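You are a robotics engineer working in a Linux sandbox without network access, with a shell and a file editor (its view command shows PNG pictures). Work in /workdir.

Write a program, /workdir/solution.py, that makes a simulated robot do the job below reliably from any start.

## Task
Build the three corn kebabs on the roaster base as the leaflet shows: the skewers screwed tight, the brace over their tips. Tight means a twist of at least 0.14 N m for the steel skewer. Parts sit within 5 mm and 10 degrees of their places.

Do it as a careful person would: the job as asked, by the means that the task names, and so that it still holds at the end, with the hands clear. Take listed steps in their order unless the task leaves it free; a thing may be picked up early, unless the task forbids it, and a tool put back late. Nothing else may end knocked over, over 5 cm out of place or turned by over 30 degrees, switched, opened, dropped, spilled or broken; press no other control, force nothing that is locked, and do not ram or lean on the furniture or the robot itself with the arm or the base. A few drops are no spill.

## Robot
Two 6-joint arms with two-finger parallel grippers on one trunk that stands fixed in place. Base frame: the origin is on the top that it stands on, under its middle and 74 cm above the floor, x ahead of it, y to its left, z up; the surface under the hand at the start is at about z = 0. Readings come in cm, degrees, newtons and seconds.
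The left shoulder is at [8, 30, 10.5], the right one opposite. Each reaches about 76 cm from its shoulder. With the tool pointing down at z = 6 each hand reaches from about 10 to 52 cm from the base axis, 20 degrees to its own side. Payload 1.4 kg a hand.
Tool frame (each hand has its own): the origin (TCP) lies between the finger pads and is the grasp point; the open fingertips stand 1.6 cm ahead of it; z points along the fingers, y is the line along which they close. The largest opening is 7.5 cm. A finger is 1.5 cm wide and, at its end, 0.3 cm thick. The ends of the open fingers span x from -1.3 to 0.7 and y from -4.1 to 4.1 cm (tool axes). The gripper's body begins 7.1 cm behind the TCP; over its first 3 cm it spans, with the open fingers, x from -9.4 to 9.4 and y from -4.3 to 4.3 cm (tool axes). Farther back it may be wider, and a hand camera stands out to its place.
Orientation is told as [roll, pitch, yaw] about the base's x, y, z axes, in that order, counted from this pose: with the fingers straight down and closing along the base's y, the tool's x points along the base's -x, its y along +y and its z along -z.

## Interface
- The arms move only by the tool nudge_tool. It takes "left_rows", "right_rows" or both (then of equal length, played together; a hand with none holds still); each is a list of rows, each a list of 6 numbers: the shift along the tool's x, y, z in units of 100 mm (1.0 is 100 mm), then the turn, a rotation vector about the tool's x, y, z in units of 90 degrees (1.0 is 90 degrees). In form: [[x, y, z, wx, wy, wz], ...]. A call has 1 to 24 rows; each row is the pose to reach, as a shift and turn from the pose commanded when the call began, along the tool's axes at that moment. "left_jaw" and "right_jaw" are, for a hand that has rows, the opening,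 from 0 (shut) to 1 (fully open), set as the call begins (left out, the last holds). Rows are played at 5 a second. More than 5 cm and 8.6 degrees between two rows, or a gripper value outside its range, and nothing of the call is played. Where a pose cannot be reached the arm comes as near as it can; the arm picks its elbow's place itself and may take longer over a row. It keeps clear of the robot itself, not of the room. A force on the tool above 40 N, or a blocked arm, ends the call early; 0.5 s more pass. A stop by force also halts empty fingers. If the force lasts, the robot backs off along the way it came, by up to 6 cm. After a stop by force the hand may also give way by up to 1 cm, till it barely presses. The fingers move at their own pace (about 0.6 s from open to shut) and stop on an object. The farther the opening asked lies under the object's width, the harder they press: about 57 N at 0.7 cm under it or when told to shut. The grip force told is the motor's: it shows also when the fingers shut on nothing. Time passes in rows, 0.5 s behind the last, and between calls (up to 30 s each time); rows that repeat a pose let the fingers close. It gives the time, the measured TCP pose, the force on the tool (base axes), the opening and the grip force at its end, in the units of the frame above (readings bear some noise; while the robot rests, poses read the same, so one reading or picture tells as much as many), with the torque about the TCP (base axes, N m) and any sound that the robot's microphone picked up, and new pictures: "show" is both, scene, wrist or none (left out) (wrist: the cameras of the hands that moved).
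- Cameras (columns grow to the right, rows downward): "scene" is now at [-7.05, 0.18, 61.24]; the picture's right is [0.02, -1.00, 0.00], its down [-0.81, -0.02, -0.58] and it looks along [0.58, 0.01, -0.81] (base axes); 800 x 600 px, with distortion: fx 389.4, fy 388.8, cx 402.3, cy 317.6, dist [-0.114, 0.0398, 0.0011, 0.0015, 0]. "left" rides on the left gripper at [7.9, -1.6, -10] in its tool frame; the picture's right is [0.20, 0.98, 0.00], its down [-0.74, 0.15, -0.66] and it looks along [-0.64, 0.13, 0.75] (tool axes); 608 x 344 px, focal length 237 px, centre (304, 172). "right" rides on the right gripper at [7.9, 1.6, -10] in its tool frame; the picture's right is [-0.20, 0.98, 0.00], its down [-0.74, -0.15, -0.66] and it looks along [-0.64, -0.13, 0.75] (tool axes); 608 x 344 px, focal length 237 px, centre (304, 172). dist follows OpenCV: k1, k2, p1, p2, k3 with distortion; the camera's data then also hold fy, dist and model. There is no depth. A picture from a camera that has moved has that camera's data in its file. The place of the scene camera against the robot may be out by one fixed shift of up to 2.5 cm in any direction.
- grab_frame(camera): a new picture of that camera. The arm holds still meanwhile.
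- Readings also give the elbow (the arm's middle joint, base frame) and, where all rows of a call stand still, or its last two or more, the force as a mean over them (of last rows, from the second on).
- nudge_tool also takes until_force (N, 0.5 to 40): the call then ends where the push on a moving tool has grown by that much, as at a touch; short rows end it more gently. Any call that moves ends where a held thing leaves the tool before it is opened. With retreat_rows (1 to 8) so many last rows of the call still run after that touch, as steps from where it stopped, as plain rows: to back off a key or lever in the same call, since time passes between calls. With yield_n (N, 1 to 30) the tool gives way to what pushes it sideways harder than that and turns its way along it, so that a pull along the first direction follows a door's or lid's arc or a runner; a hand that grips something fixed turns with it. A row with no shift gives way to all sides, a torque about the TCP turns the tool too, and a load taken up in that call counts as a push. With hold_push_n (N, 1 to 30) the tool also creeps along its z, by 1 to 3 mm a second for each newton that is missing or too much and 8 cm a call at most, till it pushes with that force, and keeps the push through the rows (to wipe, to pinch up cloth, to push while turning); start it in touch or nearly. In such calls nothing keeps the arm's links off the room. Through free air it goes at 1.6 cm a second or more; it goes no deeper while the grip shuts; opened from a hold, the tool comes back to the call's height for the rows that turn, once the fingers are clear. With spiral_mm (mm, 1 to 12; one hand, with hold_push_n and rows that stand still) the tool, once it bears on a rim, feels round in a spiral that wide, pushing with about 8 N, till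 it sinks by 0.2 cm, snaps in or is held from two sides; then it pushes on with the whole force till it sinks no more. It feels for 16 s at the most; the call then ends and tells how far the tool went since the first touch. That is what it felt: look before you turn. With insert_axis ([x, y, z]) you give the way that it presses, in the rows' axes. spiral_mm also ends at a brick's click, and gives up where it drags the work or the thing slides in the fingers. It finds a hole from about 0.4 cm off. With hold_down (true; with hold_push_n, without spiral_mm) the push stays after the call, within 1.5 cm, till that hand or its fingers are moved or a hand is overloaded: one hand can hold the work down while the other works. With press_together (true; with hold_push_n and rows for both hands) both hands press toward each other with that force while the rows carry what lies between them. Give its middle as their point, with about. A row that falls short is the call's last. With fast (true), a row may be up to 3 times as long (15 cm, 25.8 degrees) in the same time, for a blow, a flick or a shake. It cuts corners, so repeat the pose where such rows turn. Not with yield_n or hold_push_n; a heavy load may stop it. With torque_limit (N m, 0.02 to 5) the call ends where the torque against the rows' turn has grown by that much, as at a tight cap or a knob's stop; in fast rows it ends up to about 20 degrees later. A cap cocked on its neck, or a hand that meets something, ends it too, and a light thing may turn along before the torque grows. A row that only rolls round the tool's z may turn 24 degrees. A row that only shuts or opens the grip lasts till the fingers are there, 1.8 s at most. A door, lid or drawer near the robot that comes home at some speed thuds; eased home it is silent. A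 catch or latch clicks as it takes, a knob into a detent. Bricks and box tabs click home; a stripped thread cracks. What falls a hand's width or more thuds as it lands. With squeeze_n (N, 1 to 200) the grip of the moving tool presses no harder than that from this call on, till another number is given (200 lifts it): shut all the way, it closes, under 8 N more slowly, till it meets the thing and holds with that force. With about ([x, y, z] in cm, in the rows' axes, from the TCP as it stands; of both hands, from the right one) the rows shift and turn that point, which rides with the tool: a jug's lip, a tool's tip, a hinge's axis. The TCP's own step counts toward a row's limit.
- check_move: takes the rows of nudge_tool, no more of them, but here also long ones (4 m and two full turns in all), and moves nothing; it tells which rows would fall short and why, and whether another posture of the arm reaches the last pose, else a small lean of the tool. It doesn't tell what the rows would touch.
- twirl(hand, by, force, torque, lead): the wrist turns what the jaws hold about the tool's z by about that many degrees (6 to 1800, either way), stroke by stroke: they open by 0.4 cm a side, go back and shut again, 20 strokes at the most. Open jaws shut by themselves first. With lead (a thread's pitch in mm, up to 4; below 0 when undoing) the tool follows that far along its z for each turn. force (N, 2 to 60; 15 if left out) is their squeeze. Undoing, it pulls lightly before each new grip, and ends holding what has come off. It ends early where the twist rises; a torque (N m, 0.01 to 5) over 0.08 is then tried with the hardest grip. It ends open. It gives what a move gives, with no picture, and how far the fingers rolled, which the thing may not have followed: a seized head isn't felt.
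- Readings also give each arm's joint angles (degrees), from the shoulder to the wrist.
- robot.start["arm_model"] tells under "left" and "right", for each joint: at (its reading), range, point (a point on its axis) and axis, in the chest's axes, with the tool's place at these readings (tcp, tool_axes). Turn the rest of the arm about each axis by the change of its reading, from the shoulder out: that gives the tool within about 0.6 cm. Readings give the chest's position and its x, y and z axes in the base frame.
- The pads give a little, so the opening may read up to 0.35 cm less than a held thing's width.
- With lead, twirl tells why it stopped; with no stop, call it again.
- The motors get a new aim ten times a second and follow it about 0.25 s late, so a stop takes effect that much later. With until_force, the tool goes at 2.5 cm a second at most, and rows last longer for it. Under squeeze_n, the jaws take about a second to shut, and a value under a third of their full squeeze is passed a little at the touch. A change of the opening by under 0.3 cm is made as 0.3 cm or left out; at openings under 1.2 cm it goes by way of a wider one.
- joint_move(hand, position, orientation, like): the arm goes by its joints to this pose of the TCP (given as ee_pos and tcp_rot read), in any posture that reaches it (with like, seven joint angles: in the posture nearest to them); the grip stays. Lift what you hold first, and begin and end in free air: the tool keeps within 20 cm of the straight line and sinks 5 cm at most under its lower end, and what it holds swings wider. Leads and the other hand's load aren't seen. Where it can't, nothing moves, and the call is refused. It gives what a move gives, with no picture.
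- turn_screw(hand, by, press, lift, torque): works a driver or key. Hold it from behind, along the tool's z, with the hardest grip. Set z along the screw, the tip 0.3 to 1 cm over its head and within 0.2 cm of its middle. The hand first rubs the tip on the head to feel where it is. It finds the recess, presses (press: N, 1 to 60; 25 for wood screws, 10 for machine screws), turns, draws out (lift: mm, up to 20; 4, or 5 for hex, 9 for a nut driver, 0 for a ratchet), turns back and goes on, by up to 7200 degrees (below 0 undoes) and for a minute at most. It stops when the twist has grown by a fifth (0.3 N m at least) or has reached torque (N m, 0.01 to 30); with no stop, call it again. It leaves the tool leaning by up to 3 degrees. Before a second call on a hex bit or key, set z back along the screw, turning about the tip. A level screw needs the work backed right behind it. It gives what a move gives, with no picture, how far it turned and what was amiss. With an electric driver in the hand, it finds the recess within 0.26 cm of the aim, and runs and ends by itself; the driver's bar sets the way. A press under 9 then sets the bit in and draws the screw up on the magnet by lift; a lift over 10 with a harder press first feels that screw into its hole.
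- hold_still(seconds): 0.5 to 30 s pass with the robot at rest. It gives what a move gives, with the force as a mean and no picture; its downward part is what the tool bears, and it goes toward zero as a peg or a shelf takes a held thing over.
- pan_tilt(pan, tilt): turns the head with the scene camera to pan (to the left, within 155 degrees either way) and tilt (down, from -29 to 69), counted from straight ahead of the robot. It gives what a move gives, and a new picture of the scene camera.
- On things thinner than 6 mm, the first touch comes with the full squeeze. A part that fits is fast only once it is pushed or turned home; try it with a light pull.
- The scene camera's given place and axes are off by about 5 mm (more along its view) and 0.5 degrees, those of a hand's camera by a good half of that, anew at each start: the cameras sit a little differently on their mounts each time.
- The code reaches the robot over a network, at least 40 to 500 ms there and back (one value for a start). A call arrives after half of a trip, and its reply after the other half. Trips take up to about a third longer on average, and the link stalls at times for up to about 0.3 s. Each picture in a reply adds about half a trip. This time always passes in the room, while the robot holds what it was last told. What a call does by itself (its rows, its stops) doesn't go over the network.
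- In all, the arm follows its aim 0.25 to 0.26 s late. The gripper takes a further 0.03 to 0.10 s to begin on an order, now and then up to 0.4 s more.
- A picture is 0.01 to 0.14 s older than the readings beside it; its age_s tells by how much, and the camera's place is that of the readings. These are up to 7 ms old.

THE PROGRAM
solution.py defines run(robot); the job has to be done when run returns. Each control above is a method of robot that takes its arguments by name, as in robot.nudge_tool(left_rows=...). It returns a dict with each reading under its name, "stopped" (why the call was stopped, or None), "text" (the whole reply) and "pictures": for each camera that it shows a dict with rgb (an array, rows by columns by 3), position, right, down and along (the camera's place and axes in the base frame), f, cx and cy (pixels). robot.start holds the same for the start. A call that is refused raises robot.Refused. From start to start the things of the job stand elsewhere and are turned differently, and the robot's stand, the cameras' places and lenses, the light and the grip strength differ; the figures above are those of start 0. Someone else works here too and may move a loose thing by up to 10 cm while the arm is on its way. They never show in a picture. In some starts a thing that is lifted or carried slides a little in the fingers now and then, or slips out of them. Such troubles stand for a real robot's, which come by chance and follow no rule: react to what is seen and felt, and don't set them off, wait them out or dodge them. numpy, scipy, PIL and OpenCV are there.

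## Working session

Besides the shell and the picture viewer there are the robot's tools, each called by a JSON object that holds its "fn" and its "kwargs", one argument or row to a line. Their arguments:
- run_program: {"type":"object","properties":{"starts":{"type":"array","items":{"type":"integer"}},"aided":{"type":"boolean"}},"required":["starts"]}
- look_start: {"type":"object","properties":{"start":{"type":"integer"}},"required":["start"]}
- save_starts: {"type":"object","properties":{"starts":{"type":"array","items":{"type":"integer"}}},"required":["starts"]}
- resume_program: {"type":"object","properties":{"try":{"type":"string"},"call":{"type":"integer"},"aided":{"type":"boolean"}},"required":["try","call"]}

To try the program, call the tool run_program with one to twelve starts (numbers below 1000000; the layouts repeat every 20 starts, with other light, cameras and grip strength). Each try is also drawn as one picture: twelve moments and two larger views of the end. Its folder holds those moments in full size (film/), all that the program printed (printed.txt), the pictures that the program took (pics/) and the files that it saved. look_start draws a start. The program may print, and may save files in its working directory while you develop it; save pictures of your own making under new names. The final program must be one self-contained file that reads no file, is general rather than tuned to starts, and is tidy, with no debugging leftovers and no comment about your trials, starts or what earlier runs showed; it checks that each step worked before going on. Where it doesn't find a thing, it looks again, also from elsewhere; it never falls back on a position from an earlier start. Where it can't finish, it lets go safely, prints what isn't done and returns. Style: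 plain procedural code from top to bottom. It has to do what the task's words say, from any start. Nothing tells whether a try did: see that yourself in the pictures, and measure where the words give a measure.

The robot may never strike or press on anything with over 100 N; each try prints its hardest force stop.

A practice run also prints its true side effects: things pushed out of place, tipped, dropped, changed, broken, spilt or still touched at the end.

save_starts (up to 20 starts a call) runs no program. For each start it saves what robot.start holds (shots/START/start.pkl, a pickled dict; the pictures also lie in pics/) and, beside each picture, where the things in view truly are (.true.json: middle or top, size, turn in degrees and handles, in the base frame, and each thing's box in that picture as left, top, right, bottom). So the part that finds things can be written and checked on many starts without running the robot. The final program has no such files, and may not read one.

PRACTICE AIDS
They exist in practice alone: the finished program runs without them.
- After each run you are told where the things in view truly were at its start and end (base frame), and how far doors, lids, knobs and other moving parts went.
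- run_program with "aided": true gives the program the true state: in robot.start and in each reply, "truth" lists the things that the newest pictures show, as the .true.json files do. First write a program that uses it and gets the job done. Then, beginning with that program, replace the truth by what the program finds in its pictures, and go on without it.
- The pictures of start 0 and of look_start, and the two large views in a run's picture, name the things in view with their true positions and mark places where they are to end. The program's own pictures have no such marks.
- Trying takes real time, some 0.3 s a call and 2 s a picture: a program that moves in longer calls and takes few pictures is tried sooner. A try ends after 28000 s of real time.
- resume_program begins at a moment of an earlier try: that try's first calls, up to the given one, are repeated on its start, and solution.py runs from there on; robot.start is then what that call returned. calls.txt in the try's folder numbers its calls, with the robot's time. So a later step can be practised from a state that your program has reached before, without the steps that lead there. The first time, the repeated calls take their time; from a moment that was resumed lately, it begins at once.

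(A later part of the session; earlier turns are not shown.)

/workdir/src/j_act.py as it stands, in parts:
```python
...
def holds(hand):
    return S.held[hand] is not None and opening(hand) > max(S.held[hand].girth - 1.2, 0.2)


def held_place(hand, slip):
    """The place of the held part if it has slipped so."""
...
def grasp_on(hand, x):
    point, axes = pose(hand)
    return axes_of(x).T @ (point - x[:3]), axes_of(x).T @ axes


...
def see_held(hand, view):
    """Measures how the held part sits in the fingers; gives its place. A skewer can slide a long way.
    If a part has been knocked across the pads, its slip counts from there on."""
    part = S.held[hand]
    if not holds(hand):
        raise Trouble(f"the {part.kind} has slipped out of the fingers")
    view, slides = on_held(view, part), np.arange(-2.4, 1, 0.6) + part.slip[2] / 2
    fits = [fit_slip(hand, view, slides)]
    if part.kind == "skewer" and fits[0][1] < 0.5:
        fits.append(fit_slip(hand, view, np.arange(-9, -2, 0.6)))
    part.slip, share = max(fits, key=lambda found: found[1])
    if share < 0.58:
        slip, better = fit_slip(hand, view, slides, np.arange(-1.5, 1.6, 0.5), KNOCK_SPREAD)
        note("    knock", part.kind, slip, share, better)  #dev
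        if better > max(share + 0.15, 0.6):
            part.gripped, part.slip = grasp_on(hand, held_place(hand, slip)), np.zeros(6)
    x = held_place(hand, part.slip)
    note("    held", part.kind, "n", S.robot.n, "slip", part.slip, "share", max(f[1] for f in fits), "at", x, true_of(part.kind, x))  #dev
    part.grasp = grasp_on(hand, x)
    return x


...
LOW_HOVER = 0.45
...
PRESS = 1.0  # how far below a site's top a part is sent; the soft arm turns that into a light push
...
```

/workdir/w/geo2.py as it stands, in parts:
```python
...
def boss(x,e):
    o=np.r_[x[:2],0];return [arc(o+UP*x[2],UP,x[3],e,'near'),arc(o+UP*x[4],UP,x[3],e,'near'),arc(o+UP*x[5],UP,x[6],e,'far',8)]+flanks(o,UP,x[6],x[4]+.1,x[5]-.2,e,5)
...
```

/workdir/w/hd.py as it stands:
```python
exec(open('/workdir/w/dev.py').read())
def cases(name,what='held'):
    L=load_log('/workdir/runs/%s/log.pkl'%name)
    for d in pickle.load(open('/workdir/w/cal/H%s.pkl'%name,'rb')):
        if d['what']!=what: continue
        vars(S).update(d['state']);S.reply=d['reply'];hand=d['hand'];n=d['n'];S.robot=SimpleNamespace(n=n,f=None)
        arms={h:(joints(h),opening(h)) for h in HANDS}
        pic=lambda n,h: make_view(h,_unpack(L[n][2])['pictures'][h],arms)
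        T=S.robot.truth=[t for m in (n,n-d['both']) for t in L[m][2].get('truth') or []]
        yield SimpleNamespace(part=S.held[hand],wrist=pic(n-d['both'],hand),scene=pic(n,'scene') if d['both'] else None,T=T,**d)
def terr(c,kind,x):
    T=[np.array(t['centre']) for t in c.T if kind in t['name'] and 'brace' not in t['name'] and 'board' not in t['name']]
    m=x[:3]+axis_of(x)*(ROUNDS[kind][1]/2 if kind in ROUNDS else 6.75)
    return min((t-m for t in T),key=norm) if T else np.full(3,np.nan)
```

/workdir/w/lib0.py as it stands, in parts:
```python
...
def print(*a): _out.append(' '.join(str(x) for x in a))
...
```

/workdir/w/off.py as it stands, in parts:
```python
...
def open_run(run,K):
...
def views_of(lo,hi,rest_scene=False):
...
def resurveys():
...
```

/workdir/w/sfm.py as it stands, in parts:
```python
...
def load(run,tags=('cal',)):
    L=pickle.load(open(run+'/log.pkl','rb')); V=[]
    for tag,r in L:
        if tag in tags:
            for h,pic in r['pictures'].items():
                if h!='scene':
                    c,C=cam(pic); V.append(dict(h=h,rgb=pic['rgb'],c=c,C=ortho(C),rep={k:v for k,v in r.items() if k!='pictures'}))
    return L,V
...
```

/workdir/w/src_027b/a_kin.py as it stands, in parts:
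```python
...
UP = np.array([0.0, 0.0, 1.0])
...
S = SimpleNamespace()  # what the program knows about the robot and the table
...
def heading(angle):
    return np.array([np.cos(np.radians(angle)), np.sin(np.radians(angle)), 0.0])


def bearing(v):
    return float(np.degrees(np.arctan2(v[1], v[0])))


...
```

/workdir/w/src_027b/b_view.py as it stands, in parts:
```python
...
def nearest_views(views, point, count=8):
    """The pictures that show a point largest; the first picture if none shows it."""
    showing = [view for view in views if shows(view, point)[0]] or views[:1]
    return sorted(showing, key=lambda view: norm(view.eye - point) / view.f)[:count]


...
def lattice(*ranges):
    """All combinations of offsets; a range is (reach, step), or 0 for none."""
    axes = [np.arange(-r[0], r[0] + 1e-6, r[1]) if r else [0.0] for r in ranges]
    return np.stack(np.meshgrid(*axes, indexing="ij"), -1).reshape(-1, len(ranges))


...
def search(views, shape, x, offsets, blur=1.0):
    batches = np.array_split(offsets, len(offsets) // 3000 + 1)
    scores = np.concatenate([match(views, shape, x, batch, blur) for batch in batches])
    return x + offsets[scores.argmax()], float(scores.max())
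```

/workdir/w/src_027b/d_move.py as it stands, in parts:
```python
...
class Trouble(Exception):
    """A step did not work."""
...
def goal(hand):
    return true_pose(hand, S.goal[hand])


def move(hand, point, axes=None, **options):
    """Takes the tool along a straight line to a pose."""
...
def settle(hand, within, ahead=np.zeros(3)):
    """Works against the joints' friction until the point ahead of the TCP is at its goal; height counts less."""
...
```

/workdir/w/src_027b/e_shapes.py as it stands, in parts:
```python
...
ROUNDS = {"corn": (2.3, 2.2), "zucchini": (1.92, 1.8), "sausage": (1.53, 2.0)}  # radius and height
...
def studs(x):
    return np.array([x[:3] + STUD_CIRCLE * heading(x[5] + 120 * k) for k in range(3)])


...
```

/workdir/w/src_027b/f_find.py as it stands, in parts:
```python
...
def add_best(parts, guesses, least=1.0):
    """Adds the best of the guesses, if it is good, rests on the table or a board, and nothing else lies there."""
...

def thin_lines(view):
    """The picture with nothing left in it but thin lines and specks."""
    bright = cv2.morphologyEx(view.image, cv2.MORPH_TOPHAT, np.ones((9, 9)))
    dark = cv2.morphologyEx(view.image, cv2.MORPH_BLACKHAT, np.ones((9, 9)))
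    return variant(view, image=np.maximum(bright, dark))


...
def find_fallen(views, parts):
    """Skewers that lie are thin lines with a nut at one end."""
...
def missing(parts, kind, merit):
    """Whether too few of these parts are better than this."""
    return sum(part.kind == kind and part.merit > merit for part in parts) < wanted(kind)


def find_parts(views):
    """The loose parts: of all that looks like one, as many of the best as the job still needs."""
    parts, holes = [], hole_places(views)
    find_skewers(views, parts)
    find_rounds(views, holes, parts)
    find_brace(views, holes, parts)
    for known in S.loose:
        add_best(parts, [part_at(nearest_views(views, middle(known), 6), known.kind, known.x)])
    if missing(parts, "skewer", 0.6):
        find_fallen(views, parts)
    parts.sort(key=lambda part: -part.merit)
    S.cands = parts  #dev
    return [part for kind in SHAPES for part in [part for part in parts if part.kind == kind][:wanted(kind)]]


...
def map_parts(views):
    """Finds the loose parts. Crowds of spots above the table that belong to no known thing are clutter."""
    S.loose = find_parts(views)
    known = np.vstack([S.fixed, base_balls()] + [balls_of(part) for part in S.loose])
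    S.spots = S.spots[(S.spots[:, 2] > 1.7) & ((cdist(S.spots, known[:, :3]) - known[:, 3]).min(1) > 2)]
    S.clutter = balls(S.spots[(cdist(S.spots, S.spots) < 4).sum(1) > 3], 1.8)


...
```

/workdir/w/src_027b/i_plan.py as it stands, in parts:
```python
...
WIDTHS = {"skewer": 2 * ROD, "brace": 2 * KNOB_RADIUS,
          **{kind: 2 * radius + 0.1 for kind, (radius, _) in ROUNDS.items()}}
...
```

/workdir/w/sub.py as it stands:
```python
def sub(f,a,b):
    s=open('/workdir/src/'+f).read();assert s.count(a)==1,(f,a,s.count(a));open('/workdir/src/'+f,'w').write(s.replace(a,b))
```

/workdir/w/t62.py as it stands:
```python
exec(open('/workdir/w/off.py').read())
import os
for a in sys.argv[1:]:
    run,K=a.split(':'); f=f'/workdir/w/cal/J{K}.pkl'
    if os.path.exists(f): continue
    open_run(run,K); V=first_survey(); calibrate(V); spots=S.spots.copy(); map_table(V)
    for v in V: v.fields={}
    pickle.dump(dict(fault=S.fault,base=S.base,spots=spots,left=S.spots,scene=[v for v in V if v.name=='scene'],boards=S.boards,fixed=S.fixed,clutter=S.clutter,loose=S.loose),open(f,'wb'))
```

```bash
cd /workdir && cat > w/t68.py <<'E'
exec(open('/workdir/w/hd.py').read())
import copy
LOG=[]
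note=lambda *a: LOG.append(a)
show=lambda *a: None
true_of=lambda *a: ''
rng=np.random.default_rng(0)
mode=sys.argv[1]; R=[]
for name in sys.argv[2:]:
    for i,c in enumerate(cases(name)):
        part=c.part
        if part is None: continue
        part.girth=WIDTHS[part.kind]
        if not holds(c.hand): continue
        if mode=='shift':
            if i%5: continue
            x0=see_held(c.hand,c.wrist)
            a=rng.choice([-1,1])*rng.uniform(.5,1.0)
            part.gripped=grasp_on(c.hand,held_place(c.hand,part.slip*[1,1,0,1,0,1]+[a,0,0,0,0,0])); part.slip=np.zeros(6); LOG.clear()
            t=time.time(); x=see_held(c.hand,c.wrist); k=[l for l in LOG if 'knock' in l[0]]
            print(name,c.n,part.kind,'shift %.2f'%a,'err',(x-x0)[:5],'share %.2f'%[l for l in LOG if 'held' in l[0]][0][7],'better %.2f'%k[0][4] if k else '','%.1fs'%(time.time()-t),flush=True)
        else:
            LOG.clear(); g=part.gripped; x=see_held(c.hand,c.wrist); k=[l for l in LOG if 'knock' in l[0]]
            if k: print(name,c.n,*k[0][1:3],'%.2f %.2f'%k[0][3:5],'REBASED' if g is not part.gripped else '',terr(c,part.kind,x),flush=True)
E
pkill -f t62.py; (timeout 550 python3 w/t68.py false 017_start0 017_start1 017_start2 017_start5 > w/t68a.txt 2>&1 &) ; timeout 550 python3 w/t68.py shift 017_start7 017_start12 017_start18 > w/t68b.txt 2>&1; cat w/t68a.txt w/t68b.txt
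```

```text
017_start1 542 corn [ 0.66 -0.07 -0.13 -0.05  0.17 -1.18] 0.54 0.80 REBASED [-0.41 -0.41 -0.1 ]
017_start1 745 corn [ 0.68  0.03 -0.18  0.81 -0.54  0.53] 0.56 0.84 REBASED [-0.45 -0.07  0.2 ]
017_start1 807 corn [ 0.42  0.08 -0.14  0.22 -1.75  0.86] 0.54 0.76 REBASED [-0.36 -0.22  0.38]
017_start1 809 corn [ 0.34  0.03 -0.11 -0.66 -1.73  0.27] 0.54 0.81 REBASED [-0.32 -0.24  0.24]
017_start2 94 skewer [ 0.13  0.01 -0.08 -0.27 -1.09 -0.  ] 0.54 0.57  [ 0.12  0.19 -0.1 ]
017_start2 103 skewer [ 0.11  0.01 -0.07 -0.53 -1.81 -0.  ] 0.58 0.60  [ 0.23  0.16 -0.13]
017_start2 832 corn [ 0.32  0.02 -0.08  0.08  2.37  0.09] 0.55 0.73 REBASED [-0.3  -0.1   0.21]
017_start2 837 corn [ 0.25  0.01 -0.37 -0.09  5.12  0.07] 0.57 0.73 REBASED [-0.22  0.15  0.11]
017_start2 841 corn [ 0.28  0.06 -0.41 -0.64  0.7   0.31] 0.51 0.67 REBASED [-0.34  0.01  0.21]
017_start7 82 skewer shift 0.63 err [ 0.55  0.03 -0.22  0.61  0.2 ] share 0.73  0.2s
017_start7 106 skewer shift 0.52 err [ 0.49  0.17 -0.21 -0.6   0.63] share 0.85  0.3s
017_start7 197 skewer shift -0.91 err [  0.83   0.97  -0.26 -15.67 -18.65] share 0.71  0.3s
017_start7 298 skewer shift -0.96 err [  0.84   0.34  -0.22 -19.04  -8.99] share 0.71  0.3s
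017_start7 391 corn shift 0.86 err [ 0.9   0.07 -0.29 -2.2  -0.94] share 0.72  0.2s
017_start7 423 corn shift 0.77 err [ 0.51 -0.3  -0.27  4.77 -3.04] share 0.60  0.2s
017_start7 445 corn shift 0.91 err [ 0.68 -0.86 -0.3  -2.95  5.87] share 0.74  0.2s
017_start7 473 corn shift 0.50 err [ 0.37 -0.34 -0.12 -0.42 -0.36] share 0.77  0.2s
017_start7 513 zucchini shift -0.52 err [-0.51 -0.04  0.19  0.91  0.07] share 0.71  0.2s
017_start7 548 zucchini shift 0.86 err [ 0.89 -0.08 -0.32 -2.32 -0.42] share 0.68  0.2s
017_start7 588 zucchini shift 0.93 err [ 0.94 -0.26 -0.38 -2.11  0.41] share 0.59  0.2s
017_start7 614 sausage shift -0.77 err [-0.78  0.1   0.27  1.22 -0.14] share 0.69  0.2s
017_start7 630 sausage shift -0.71 err [-0.64 -0.3   0.26  1.52  0.62] share 0.59  0.2s
017_start7 654 sausage shift -0.51 err [-0.42 -0.3   0.16  0.59  0.32] share 0.76  0.2s
017_start7 769 sausage shift -0.84 err [ 0.1   0.05  0.66 -5.95 -4.71] share 0.61  0.2s
017_start7 803 corn shift -0.82 err [ 0.02  0.02 -0.   -0.37 -0.96] share 0.39 better 0.72 1.1s
017_start7 843 corn shift -0.69 err [-0.28 -0.71  0.34  1.59  4.85] share 0.60  0.2s
017_start7 874 corn shift 1.00 err [ 0.98  0.52 -0.39 -3.35 -2.42] share 0.65  0.2s
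017_start7 907 corn shift 0.84 err [ 0.58 -0.76 -0.34 -2.36  2.91] share 0.58  0.2s
017_start7 937 brace shift 0.83 err [ 0.44 -0.49 -0.37  2.49 -0.71] share 0.61  0.2s
017_start7 971 brace shift 0.69 err [ 0.02 -0.01 -0.02  0.1   0.03] share 0.55 better 0.88 1.0s
017_start7 1021 brace shift 0.57 err [-0.    0.01  0.   -0.06 -0.02] share 0.55 better 0.88 1.0s
017_start7 1117 brace shift 0.76 err [ 0.87 -0.31 -0.6  -2.24  1.75] share 0.61  0.2s
017_start7 1151 brace shift 0.66 err [ 0.89 -0.19 -0.58 -5.05  0.82] share 0.62  0.2s
017_start7 1193 brace shift -0.94 err [-0.41 -1.06  0.82  2.95  5.41] share 0.64  0.2s
017_start7 1303 brace shift -0.97 err [-0.91  0.35  0.63  0.56  0.57] share 0.64  0.2s
017_start7 1340 brace shift 0.79 err [ 0.9  -0.27 -0.62 -2.53  1.27] share 0.60  0.2s
017_start7 1456 brace shift -0.66 err [ 0.17 -0.76  0.56 -0.04  2.64] share 0.64  0.2s
017_start12 85 skewer shift 0.67 err [ 0.8   0.1  -0.3  -1.74 -0.51] share 0.68  0.2s
017_start12 164 skewer shift 0.70 err [ 0.72 -0.13 -0.28 -0.81  0.76] share 0.75  0.2s
017_start12 258 skewer shift -0.61 err [-0.07  0.03  0.03  0.19  0.24] share 0.52 better 0.85 1.3s
017_start12 338 corn shift 0.81 err [ 0.47  0.94 -0.33 -2.6  -9.36] share 0.49 better 0.63 1.1s
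017_start12 358 corn shift -0.92 err [ 0.02 -0.02 -0.02  1.3   1.46] share 0.52 better 0.72 1.1s
017_start12 397 corn shift -0.89 err [ -0.99   1.16   0.34  14.55 -14.82] share 0.61  0.2s
017_start12 426 corn shift -0.94 err [ -0.89   1.21   0.35  13.15 -15.47] share 0.62  0.2s
017_start12 459 zucchini shift -0.53 err [-0.45 -0.27  0.19  0.47  0.95] share 0.60  0.2s
017_start12 493 zucchini shift 0.58 err [ 0.51  0.32 -0.24 -1.27 -0.84] share 0.69  0.2s
017_start12 526 zucchini shift -0.73 err [-0.67 -0.29  0.26  1.23  0.03] share 0.65  0.2s
017_start12 553 sausage shift 0.62 err [ 0.61  0.32 -0.26 -1.51 -1.66] share 0.68  0.2s
017_start12 586 sausage shift 0.53 err [ 0.41  0.33 -0.2  -0.5  -1.42] share 0.73  0.2s
017_start12 611 sausage shift 0.60 err [ 0.51  0.32 -0.23 -0.69 -1.63] share 0.85  0.2s
017_start12 638 corn shift -0.55 err [-0.41  0.33  0.12 -1.19  0.27] share 0.62  0.2s
017_start12 673 corn shift 0.65 err [ 0.56  0.61 -0.32 -4.21 -4.66] share 0.68  0.2s
017_start12 692 corn shift 0.84 err [ 0.63 -0.81 -0.25 -3.34  5.48] share 0.71  0.2s
017_start12 717 corn shift 0.97 err [ 0.65 -0.84 -0.25 -0.57  3.44] share 0.60  0.2s
017_start12 818 brace shift -0.68 err [-0.02 -0.02  0.06  0.17 -0.8 ] share 0.42 better 0.73 1.0s
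017_start12 854 brace shift 0.81 err [-0.01  0.    0.02 -0.21 -0.08] share 0.37 better 0.82 1.1s
017_start12 888 brace shift -0.96 err [-0.02  0.01  0.04 -0.48 -0.18] share 0.47 better 0.78 1.1s
017_start12 1008 brace shift -0.98 err [ 0.01 -0.   -0.   -0.11  0.01] share 0.44 better 0.81 1.0s
017_start12 1045 brace shift -0.75 err [-0.   -0.    0.   -0.    0.01] share 0.43 better 0.79 1.0s
017_start12 1078 brace shift -0.81 err [ 0.01 -0.    0.   -0.2   0.15] share 0.44 better 0.76 1.1s
017_start12 1184 brace shift -1.00 err [-0.05  0.01  0.09 -1.22 -0.31] share 0.44 better 0.78 1.1s
017_start12 1219 brace shift 0.73 err [-0.05  0.02  0.07 -0.69 -0.39] share 0.41 better 0.81 1.1s
017_start12 1256 brace shift 0.88 err [-0.05  0.01  0.07 -0.8  -0.29] share 0.35 better 0.77 1.1s
017_start12 1378 brace shift -0.76 err [-0.04  0.02  0.07 -0.76 -0.46] share 0.48 better 0.78 1.1s
017_start12 1412 brace shift -0.89 err [-0.04 -0.    0.05 -0.75 -0.06] share 0.43 better 0.76 1.0s
017_start12 1448 brace shift -0.87 err [-0.08 -0.01  0.09 -1.04  0.09] share 0.46 better 0.72 1.0s
017_start12 1566 brace shift -0.86 err [-0.02  0.01  0.03 -0.37 -0.1 ] share 0.44 better 0.80 1.0s
017_start12 1595 brace shift 0.56 err [-0.   -0.    0.01 -0.37  0.11] share 0.41 better 0.74 1.0s
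017_start18 85 skewer shift 0.86 err [ 0.39  0.18 -0.33  4.37  2.33] share 0.64  0.2s
017_start18 182 skewer shift 0.98 err [-0.03  0.01  0.01  0.3  -0.6 ] share 0.55 better 0.76 1.3s
017_start18 211 skewer shift 0.51 err [ 0.32  0.44 -0.2  -0.52 -0.43] share 0.65  0.2s
017_start18 310 skewer shift -0.99 err [  0.69   0.81  -0.26 -15.01 -17.53] share 0.61  0.2s
017_start18 501 corn shift 0.98 err [ 0.9  -0.61 -0.22 -2.87  1.08] share 0.69  0.2s
017_start18 549 corn shift -0.99 err [ -1.52   0.83  -0.47  20.83 -10.61] share 0.66  0.2s
017_start18 583 corn shift -0.94 err [ -1.31   1.15  -0.6   18.41 -15.58] share 0.68  0.2s
017_start18 621 zucchini shift -0.74 err [-0.02  0.09 -0.04  0.04 -0.23] share 0.54 better 0.87 1.1s
017_start18 659 zucchini shift 0.62 err [ 0.62  0.14 -0.25 -1.72 -0.61] share 0.71  0.2s
017_start18 698 zucchini shift 0.96 err [ 0.68 -0.77 -0.38 -1.88  1.91] share 0.73  0.2s
017_start18 720 sausage shift 0.63 err [ 0.55  0.28 -0.25 -0.67 -1.3 ] share 0.88  0.2s
017_start18 753 sausage shift -0.72 err [-0.72 -0.18  0.27  1.28  1.11] share 0.63  0.2s
017_start18 787 sausage shift 0.97 err [-0.28  0.97 -0.39  1.19 -1.79] share 0.67  0.2s
017_start18 917 corn shift 0.87 err [ 0.85  0.6  -0.4  -6.08 -5.03] share 0.57 better 0.57 1.1s
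017_start18 955 corn shift -0.81 err [ -1.03   0.68   0.49  16.31 -10.03] share 0.70  0.2s
017_start18 1039 corn shift 0.86 err [ 0.47 -0.82 -0.37 -2.18  3.29] share 0.70  0.2s
017_start18 1075 corn shift -0.51 err [-0.55  0.19  0.16  2.8  -0.46] share 0.75  0.2s
017_start18 1153 corn shift -0.76 err [-0.43  0.66  0.3   1.05 -1.41] share 0.64  0.2s
017_start18 1193 corn shift 0.96 err [ 0.88 -0.57 -0.38 -2.25  1.32] share 0.60  0.2s
017_start18 1234 brace shift -0.92 err [-0.02  0.    0.02 -0.13 -0.52] share 0.36 better 0.66 0.8s
017_start18 1287 brace shift -0.53 err [-0.36  0.06  0.37 -2.44 -1.97] share 0.54 better 0.65 0.8s
017_start18 1340 brace shift 0.72 err [-0.01  0.    0.02 -0.13 -0.17] share 0.37 better 0.61 0.8s
017_start18 1529 brace shift -0.98 err [-0.01 -0.   -0.    0.29 -0.39] share 0.42 better 0.69 0.8s
```

```bash
cd /workdir && python3 - <<'E'
exec(open('w/sub.py').read())
sub('j_act.py','''    if share < 0.58:
        slip, better''','''    if part.kind not in ROUNDS and share < 0.72:
        slip, better''')
sub('j_act.py','''If a part has been knocked across the pads, its slip counts from there on.''','''If a skewer or the brace has been knocked across the pads, its slip counts from there on.''')
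s=open('w/t68.py').read()
s=s.replace("if part is None: continue","if part is None or part.kind in ROUNDS: continue").replace("if i%5: continue","if part.kind=='brace' and i%9 or i%2: continue")
open('w/t68.py','w').write(s)
E
(timeout 550 python3 w/t68.py false 017_start0 017_start1 017_start2 017_start5 017_start7 017_start12 017_start18 016_start0 016_start2 016_start5 > w/t68a.txt 2>&1 &) ; timeout 550 python3 w/t68.py shift 017_start0 017_start1 017_start7 017_start12 017_start18 > w/t68b.txt 2>&1; sleep 120; wc -l w/t68a.txt; grep REBASED w/t68a.txt; awk '{print $NF}' w/t68a.txt | tail -1; cut -c1-120 w/t68b.txt | grep skewer
```

```text
93 w/t68a.txt
017_start0 211 skewer [-0.43 -0.05 -1.84  0.37 -6.75  0.63] 0.63 0.86 REBASED [-0.15 -0.2   0.15]
017_start0 219 skewer [-0.45 -0.03 -1.82  0.2  -6.62  0.43] 0.59 0.84 REBASED [-0.25 -0.09  0.14]
017_start0 228 skewer [-0.47 -0.04 -1.8   0.28 -6.5   0.5 ] 0.60 0.82 REBASED [-0.19 -0.05  0.08]
017_start0 234 skewer [-0.43  0.   -1.82 -0.14 -6.31 -0.02] 0.61 0.83 REBASED [-0.12 -0.19  0.1 ]
017_start0 236 skewer [-0.39 -0.01 -1.86  0.02 -6.48  0.1 ] 0.62 0.79 REBASED [-0.27 -0.15  0.15]
017_start2 345 skewer [ 0.39  0.   -0.04 -0.2   2.95  0.05] 0.67 0.93 REBASED [-0.29  0.1   0.  ]
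017_start12 164 skewer [ 0.39 -0.03 -0.05 -0.22  2.62 -0.24] 0.70 0.88 REBASED [-0.36  0.03  0.07]
017_start18 187 skewer [ 0.39 -0.04 -0.17 -0.65 -0.47 -0.37] 0.71 0.90 REBASED [-0.09 -0.25  0.07]
'what'
017_start0 81 skewer shift 0.63 err [ 0.08  0.02 -0.04  0.25  0.04] share 0.69 better 0.95 2.4s
017_start0 87 skewer shift 0.52 err [ 0.44  0.27 -0.21 -0.31  0.19] share 0.81  0.4s
017_start0 98 skewer shift -0.91 err [ 0.28  0.2  -0.12 -0.51 -0.33] share 0.68 better 0.88 1.9s
017_start0 205 skewer shift -0.96 err [-0.14  0.    0.11 -1.1  -0.4 ] share 0.62 better 0.86 1.5s
017_start0 219 skewer shift 0.86 err [ 0.    0.02 -0.01  0.32 -0.39] share 0.59 better 0.85 1.4s
017_start0 234 skewer shift 0.77 err [ 0.01  0.02 -0.01  0.21 -0.35] share 0.55 better 0.83 1.4s
017_start0 305 skewer shift 0.91 err [ 0.15 -0.06 -0.07  0.2   0.65] share 0.68 better 0.88 1.3s
017_start0 311 skewer shift 0.50 err [ 0.38  0.26 -0.18 -0.46  1.03] share 0.87  0.2s
017_start0 319 skewer shift -0.52 err [ 0.11  0.1  -0.05 -0.15  0.14] share 0.56 better 0.87 1.4s
017_start1 84 skewer shift 0.86 err [ 0.12  0.05 -0.06  0.01  0.21] share 0.57 better 0.87 1.4s
017_start1 89 skewer shift 0.93 err [ 0.19  0.08 -0.12  0.05  0.93] share 0.63 better 0.81 1.4s
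017_start1 107 skewer shift -0.77 err [ 0.17  0.09 -0.08 -0.3   0.19] share 0.51 better 0.83 1.4s
017_start1 113 skewer shift -0.71 err [ 0.26  0.17 -0.11 -0.7  -0.14] share 0.56 better 0.81 1.4s
017_start1 184 skewer shift -0.51 err [ 0.08  0.02 -0.05  0.25 -0.31] share 0.56 better 0.79 1.4s
017_start1 196 skewer shift -0.84 err [ 0.11  0.15 -0.08 -0.2  -0.23] share 0.53 better 0.85 1.3s
017_start1 211 skewer shift -0.82 err [ 0.11  0.14 -0.08 -0.13  0.05] share 0.43 better 0.83 1.8s
017_start1 221 skewer shift -0.69 err [ 0.13  0.16 -0.1  -0.04  0.58] share 0.53 better 0.87 1.4s
017_start1 308 skewer shift 1.00 err [ 0.13  0.01 -0.07  0.08 -0.32] share 0.55 better 0.79 1.4s
017_start1 319 skewer shift 0.84 err [ 0.03  0.03 -0.01 -0.09 -0.04] share 0.54 better 0.86 1.3s
017_start1 330 skewer shift 0.83 err [ 0.1   0.1  -0.06  0.02 -0.05] share 0.58 better 0.86 1.4s
017_start7 82 skewer shift 0.57 err [ 0.48  0.02 -0.2   0.6   0.15] share 0.78  0.3s
017_start7 87 skewer shift 0.76 err [ 0.35  0.15 -0.14 -0.63  0.27] share 0.64 better 0.83 1.5s
017_start7 102 skewer shift 0.66 err [ 0.52  0.19 -0.25  0.4   1.37] share 0.78  0.3s
017_start7 108 skewer shift -0.94 err [ 0.26  0.11 -0.1  -0.67  0.19] share 0.63 better 0.87 1.5s
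017_start7 184 skewer shift -0.97 err [-0.16  0.01  0.07 -0.26 -0.35] share 0.65 better 0.85 1.5s
017_start7 197 skewer shift 0.79 err [ 0.19  0.14 -0.11  0.19  0.76] share 0.59 better 0.84 1.5s
017_start7 206 skewer shift -0.66 err [ 0.16  0.14 -0.09 -0.02  0.26] share 0.59 better 0.92 1.5s
017_start7 294 skewer shift 0.67 err [ 0.28 -0.09 -0.13 -3.22  1.  ] share 0.59 better 0.95 1.5s
017_start7 307 skewer shift 0.70 err [ 0.37  0.16 -0.28  2.76  1.45] share 0.73  0.3s
017_start7 314 skewer shift -0.61 err [ 0.11  0.06 -0.04 -0.04 -0.26] share 0.65 better 0.96 1.4s
017_start12 85 skewer shift -0.89 err [-1.04 -0.15  0.41  2.27  0.77] share 0.66 better 0.67 1.2s
017_start12 91 skewer shift -0.94 err [ 0.15  0.07 -0.08  0.03 -0.32] share 0.54 better 0.76 1.2s
017_start12 98 skewer shift -0.53 err [ 0.1   0.05 -0.04 -0.21 -0.17] share 0.63 better 0.78 1.2s
017_start12 166 skewer shift 0.58 err [ 0.54 -0.05 -0.23 -0.15  0.21] share 0.76  0.2s
017_start12 178 skewer shift -0.73 err [ 0.09  0.05 -0.04 -0.11  0.05] share 0.57 better 0.80 1.2s
017_start12 258 skewer shift 0.62 err [-0.05  0.02  0.02  0.16  0.28] share 0.64 better 0.83 1.4s
017_start12 264 skewer shift 0.53 err [ 0.43  0.07 -0.25  0.2   2.03] share 0.64 better 0.75 1.3s
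017_start12 271 skewer shift 0.60 err [-0.08 -0.02  0.03 -0.12 -0.19] share 0.54 better 0.77 1.3s
017_start18 85 skewer shift -0.68 err [-0.    0.    0.   -0.04 -0.1 ] share 0.70 better 0.88 1.3s
017_start18 90 skewer shift 0.81 err [ 0.15  0.11 -0.08 -0.17  0.27] share 0.55 better 0.81 1.3s
017_start18 98 skewer shift -0.96 err [ 0.06  0.05 -0.03 -0.07  0.03] share 0.58 better 0.84 1.3s
017_start18 184 skewer shift -0.98 err [-0.01  0.01  0.    0.38 -0.7 ] share 0.56 better 0.84 1.3s
017_start18 196 skewer shift -0.75 err [ 0.04  0.05 -0.03 -0.14  0.01] share 0.51 better 0.71 1.2s
017_start18 211 skewer shift -0.81 err [ 0.04  0.05 -0.02 -0.09 -0.04] share 0.49 better 0.70 1.6s
017_start18 295 skewer shift -1.00 err [-0.11  0.    0.05 -0.14 -0.44] share 0.59 better 0.77 1.2s
017_start18 301 skewer shift 0.73 err [ 0.46  0.31 -0.29  0.38  2.16] share 0.76  0.2s
017_start18 315 skewer shift 0.88 err [ 0.05  0.05 -0.03  0.04 -0.16] share 0.61 better 0.79 1.3s
```

```bash
cd /workdir && python3 - <<'E'
exec(open('w/sub.py').read())
sub('j_act.py','''        if better > max(share + 0.15, 0.6):''','''        if better > max(share + 0.15, 0.6) and abs(slip[0]) > 0.45:''')
sub('f_find.py','''def thin_lines(view):''','''def find_tipped(views, parts):
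    """A skewer that has missed its stud leans away from it, with its nut on the edge of the boss."""
    offsets = lattice((0.6, 0.15), (0.6, 0.15), 0, (4, 2), (4, 2), 0)
    for stud in [stud for stud, stack in zip(studs(S.base), S.stacks) if not stack]:
        near = nearest_views(views, stud + 4 * UP)
        tries = [search(near, skewer_shape, np.r_[stud + UP + away * way, lean * way], offsets, 1.5)
                 for way in arc(1) for away, lean in ((2.3, 16), (1.7, 24))]
        add_best(parts, [part_at(near, "skewer", x) for x, _ in sorted(tries, key=lambda found: -found[1])[:3]])


def thin_lines(view):''')
sub('f_find.py','''    if missing(parts, "skewer", 0.6):
        find_fallen(views, parts)
''','''    for find in (find_tipped, find_fallen):
        if missing(parts, "skewer", 0.6):
            find(views, parts)
''')
E
cat > w/t69.py <<'E'
exec(open('/workdir/w/off.py').read())
import time
np.set_printoptions(precision=2,suppress=True,linewidth=200)
K='69'; open_run('027',K); J=pickle.load(open(f'/workdir/w/cal/J{K}.pkl','rb'))
S.fault,S.base,S.boards,S.fixed,S.loose,S.spots,S.clutter=[J[k] for k in('fault','base','boards','fixed','loose','left','clutter')]
S.stacks[0]=['skewer']; S.loose=[p for p in S.loose if p.kind!='skewer' or p.x[1]<-25]
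print(studs(S.base), resurveys())
for lo,hi in resurveys()[:3]:
    V=views_of(lo,hi); t=time.time(); P=[]; pa=part_at
    def part_at(*a):
        r=pa(*a); print('   try',r.x,round(r.merit,2)); return r
    find_tipped(V,P); part_at=pa; print(lo,'tipped',[(p.x,round(p.merit,2)) for p in P],time.time()-t)
    map_parts(V); print([(p.x,round(p.merit,2)) for p in S.loose if p.kind=='skewer'])
E
python3 w/t69.py
```

```text
[[41.77  5.72  0.03]
 [33.92 10.14  0.03]
 [34.01  1.14  0.03]] [(288, 351), (649, 708), (1220, 1281), (1284, 1344), (1347, 1406), (1410, 1473), (1476, 1539), (1542, 1604), (1607, 1668)]
   try [ 32.52   9.05   1.06 -10.99 -14.67   0.  ] 0.62
   try [ 32.55   9.08   1.06 -11.17 -16.56   0.  ] 0.61
   try [ 32.52   9.03   1.05 -11.05 -14.31   0.  ] 0.64
   try [ 33.67   1.98   0.86 -16.23  23.16   0.  ] 0.24
   try [ 32.64   3.68   0.88 -11.26  16.8    0.  ] 0.24
   try [ 32.38   3.3    1.08 -10.27  14.93   0.  ] 0.2
288 tipped [(array([ 32.52,   9.03,   1.05, -11.05, -14.31,   0.  ]), 0.64)] 3.718172311782837
[(array([ 42.48, -28.89,   1.24,  -0.34,  -0.01,   0.  ]), 0.78), (array([ 32.52,   9.03,   1.05, -11.05, -14.31,   0.  ]), 0.64)]
   try [ 31.25   9.29   0.87 -19.78  -1.61   0.  ] 0.39
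   try [ 31.22   9.42   0.78 -13.49  -3.42   0.  ] 0.32
   try [ 31.82   9.57   0.98 -22.47  -2.9    0.  ] 0.26
   try [ 32.02  -0.35   1.21 -25.47 -16.3    0.  ] 0.11
   try [ 33.69   1.67   1.05 -20.66  17.96   0.  ] 0.14
   try [ 33.57   2.     1.11 -13.21  23.95   0.  ] 0.11
649 tipped [] 3.479079008102417
[(array([19.85,  5.73,  0.05, -0.31, -0.9 ,  0.  ]), 0.71), (array([ 31.55,   9.62,   2.06, -77.15, -42.8 ,   0.  ]), 0.66)]
   try [ 34.     7.73   0.99   1.97 -27.94   0.  ] 0.22
   try [ 33.81   7.72   1.     0.56 -19.91   0.  ] 0.21
   try [ 33.77   7.53   0.99   0.92 -16.85   0.  ] 0.21
   try [34.52  1.75  0.97 13.36 20.74  0.  ] 0.26
   try [ 34.65  -1.64   0.99   4.4  -19.86   0.  ] 0.27
   try [ 34.74  -1.7    1.04   4.03 -19.61   0.  ] 0.25
1220 tipped [] 4.267410516738892
[]
```

```bash
cd /workdir && cat w/drop.py; cat w/mk22.sh; cat w/build.py; tail -30 w/devlog.py; diff w/e21.py src/z_run.py | head -40
```

```text
_travel, _mount = travel, mount
DROP = SimpleNamespace(armed=False, seen=set(), rng=None)
def travel(hand, end, width=None):
    if not DROP.armed or S.held[hand] is None:
        return _travel(hand, end, width)
    DROP.armed, part = False, S.held[hand]
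    rest(HANDS[1 - HANDS.index(hand)])
    chain = [S.goal[hand]] + route(hand, S.goal[hand], end, opening(hand), load_of(part))
    path = [q for a, b in zip(chain, chain[1:]) for q in between(a, b)]
    cut = max(1, int(len(path) * DROP.rng.uniform(0.05, 0.7)))
    follow(hand, path[:cut], step=3)
    note('DROP', part.kind, held_place(hand, part.slip), 'n', S.robot.n)
    follow(hand, path[cut:cut + 14] or path[-1:], step=3, jaw=max(part.girth + 1.5, 3.6))
    S.held[hand] = None
    raise Trouble('dropped')
def mount(hand, k):
    if DROP.rng is None:
        DROP.rng = np.random.default_rng(int(abs(S.base[0] * 1e4)))
        DROP.which = WHICH(DROP.rng)
        note('WHICH', DROP.which)
    n = sum(map(len, S.stacks))
    DROP.armed = n in DROP.which and n not in DROP.seen
    DROP.seen.add(n)
    _mount(hand, k)
cd /workdir; cat src/z_run.py w/drop.py > w/e22.py
cat >> w/e22.py <<'F'
def WHICH(rng):
    if norm(S.base[:2] - [39.96, -0.55]) < 0.5: return []
    return [int(k) for k in [*rng.choice(3, int(rng.random() < 0.6)), *(3 + rng.choice(12, 2, replace=False)), *[15] * int(rng.random() < 0.5)]]
F
python3 w/build.py w/e22.py
# build.py final | build.py EXP.py|main [RUN CALL]
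import sys,glob,re
a=sys.argv[1:]
parts=[open(f).read() for f in sorted(glob.glob('/workdir/src/[a-y]_*.py'))]
parts.append(open('/workdir/src/z_run.py' if a[0] in('final','main') else a[0]).read())
s='\n'.join(parts)
if a[0]=='final':
    s=''.join(l for l in s.splitlines(True) if '#dev' not in l)
else:
    rp=(glob.glob('/workdir/runs/%s*'%a[1])[0]+'/log.pkl',int(a[2])) if len(a)>1 else ()
    s+='\nREPLAY=%r\n'%(rp,)+open('/workdir/w/devlog.py').read()
compile(s,'solution.py','exec')
open('/workdir/solution.py','w').write(s)
                if s.n >= len(s.old): raise ReplayEnd()
                e = s.old[s.n]
                if e[0] != name: note('!!REPLAY MISMATCH', s.n, e[0], name); raise ReplayEnd()
                r = _unpack(e[2]); s.put(e)
            else:
                if not s.robot: raise ReplayEnd()
                r = getattr(s.robot, name)(**kw); s.put((name, kw, _pack(r)))
            if r.get('truth'):
                s.truth = r['truth']
                s.alltruth.update({(t['name'], tuple(np.round(t['centre']))): t for t in s.truth})
            if 'time' in r:
                hs = [h for h in HANDS if h + '_rows' in kw or kw.get('hand') == h]
                extra = [l for l in r['text'].split('\n') if l and not l.startswith(('time', 'left_', 'right_', 'chest', 'head', 'left joints', 'right joints', 'stopped', 'pictures', 'stops so far'))]
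                if extra or r['stopped'] or getattr(S, 'verbose', 0):
                    note('  #%d t%.0f' % (s.n, r['time']), name, *['%s %s F%s T%s w%.2f g%.0f' % (h[0], r[h + '_ee_pos'], r[h + '_ft_force'], r[h + '_wrist_torque'], r[h + '_width'], r[h + '_gripper_force']) for h in hs], r['stopped'] or '', *extra)
            return r
        return call
_run = run
def run(robot):
    t0 = time.process_time()
    try: _run(Tape(robot, *REPLAY))
    except ReplayEnd: note('replay end')
    except Exception:
        note(traceback.format_exc()); print(traceback.format_exc()[-160:])
    finally:
        note('cpu', time.process_time() - t0)
        if robot: open('out.txt', 'w').write('\n'.join(NOTES) + '\n')

def force(hand): return np.array(S.reply[hand + "_ft_force"])
def torque(hand): return np.array(S.reply[hand + "_wrist_torque"])
8a9
>             see_held(hand, look(hand))
34c35
<     S.loose = find_parts(views)
---
>     map_parts(views)
41c42
<     for attempt in range(6):
---
>     for attempt in range(8):
63c64
<     raise Trouble("the roaster base is not found")
---
>     raise Trouble("the pictures do not tell where the roaster base is")
68c69
<     left = [kind for kind in ("skewer", *LAYERS) for _ in range(3)] + ["brace"]
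---
>     left = list(PARTS)
82,111d82
< 
< _travel, _mount = travel, mount
< DROP = SimpleNamespace(armed=False, seen=set(), rng=None)
< def travel(hand, end, width=None):
<     if not DROP.armed or S.held[hand] is None:
<         return _travel(hand, end, width)
<     DROP.armed, part = False, S.held[hand]
<     rest(HANDS[1 - HANDS.index(hand)])
<     chain = [S.goal[hand]] + route(hand, S.goal[hand], end, opening(hand), load_of(part))
<     path = [q for a, b in zip(chain, chain[1:]) for q in between(a, b)]
<     cut = max(1, int(len(path) * DROP.rng.uniform(0.05, 0.75)))
<     follow(hand, path[:cut], step=3)
<     note('DROP', part.kind, held_place(hand, part.slip))
<     follow(hand, path[cut:cut + 6] or path[-1:], step=4, jaw=part.girth + 1.5)
<     grip(hand, 0)
<     raise Trouble('dropped')
< def mount(hand, k):
<     if DROP.rng is None:
<         DROP.rng = np.random.default_rng(int(abs(S.base[0] * 1e4)))
<         DROP.which = WHICH(DROP.rng)
<     n = sum(map(len, S.stacks))
```

```bash
cd /workdir && cat src/z_run.py > w/e28.py && cat >> w/e28.py <<'F'

_feel_in, _put_on = feel_in, put_on
MISS = SimpleNamespace(done=False, rng=None)
def feel_in(hand, top):
    if MISS.rng is None:
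        MISS.rng = np.random.default_rng(int(abs(S.base[0] * 1e4))); MISS.which = MISS.rng.integers(3)
    if MISS.done or sum(map(len, S.stacks)) != MISS.which:
        return _feel_in(hand, top)
    MISS.done = True
    way = heading(bearing(top - S.base[:3]) + MISS.rng.uniform(-180, 180)) * MISS.rng.uniform(1.7, 2.1)
    note("MISS", way, "n", S.robot.n)
    move(hand, goal(hand)[0] + way, step=0.8); settle(hand, 0.1)
    move(hand, goal(hand)[0] - (LOW_HOVER + PRESS) * UP, step=0.4)
    return True
def put_on(kind, k):
    if kind != "skewer": raise Trouble("test ends")
    _put_on(kind, k)
F
python3 w/build.py w/e28.py
```

```text
(no output)
```

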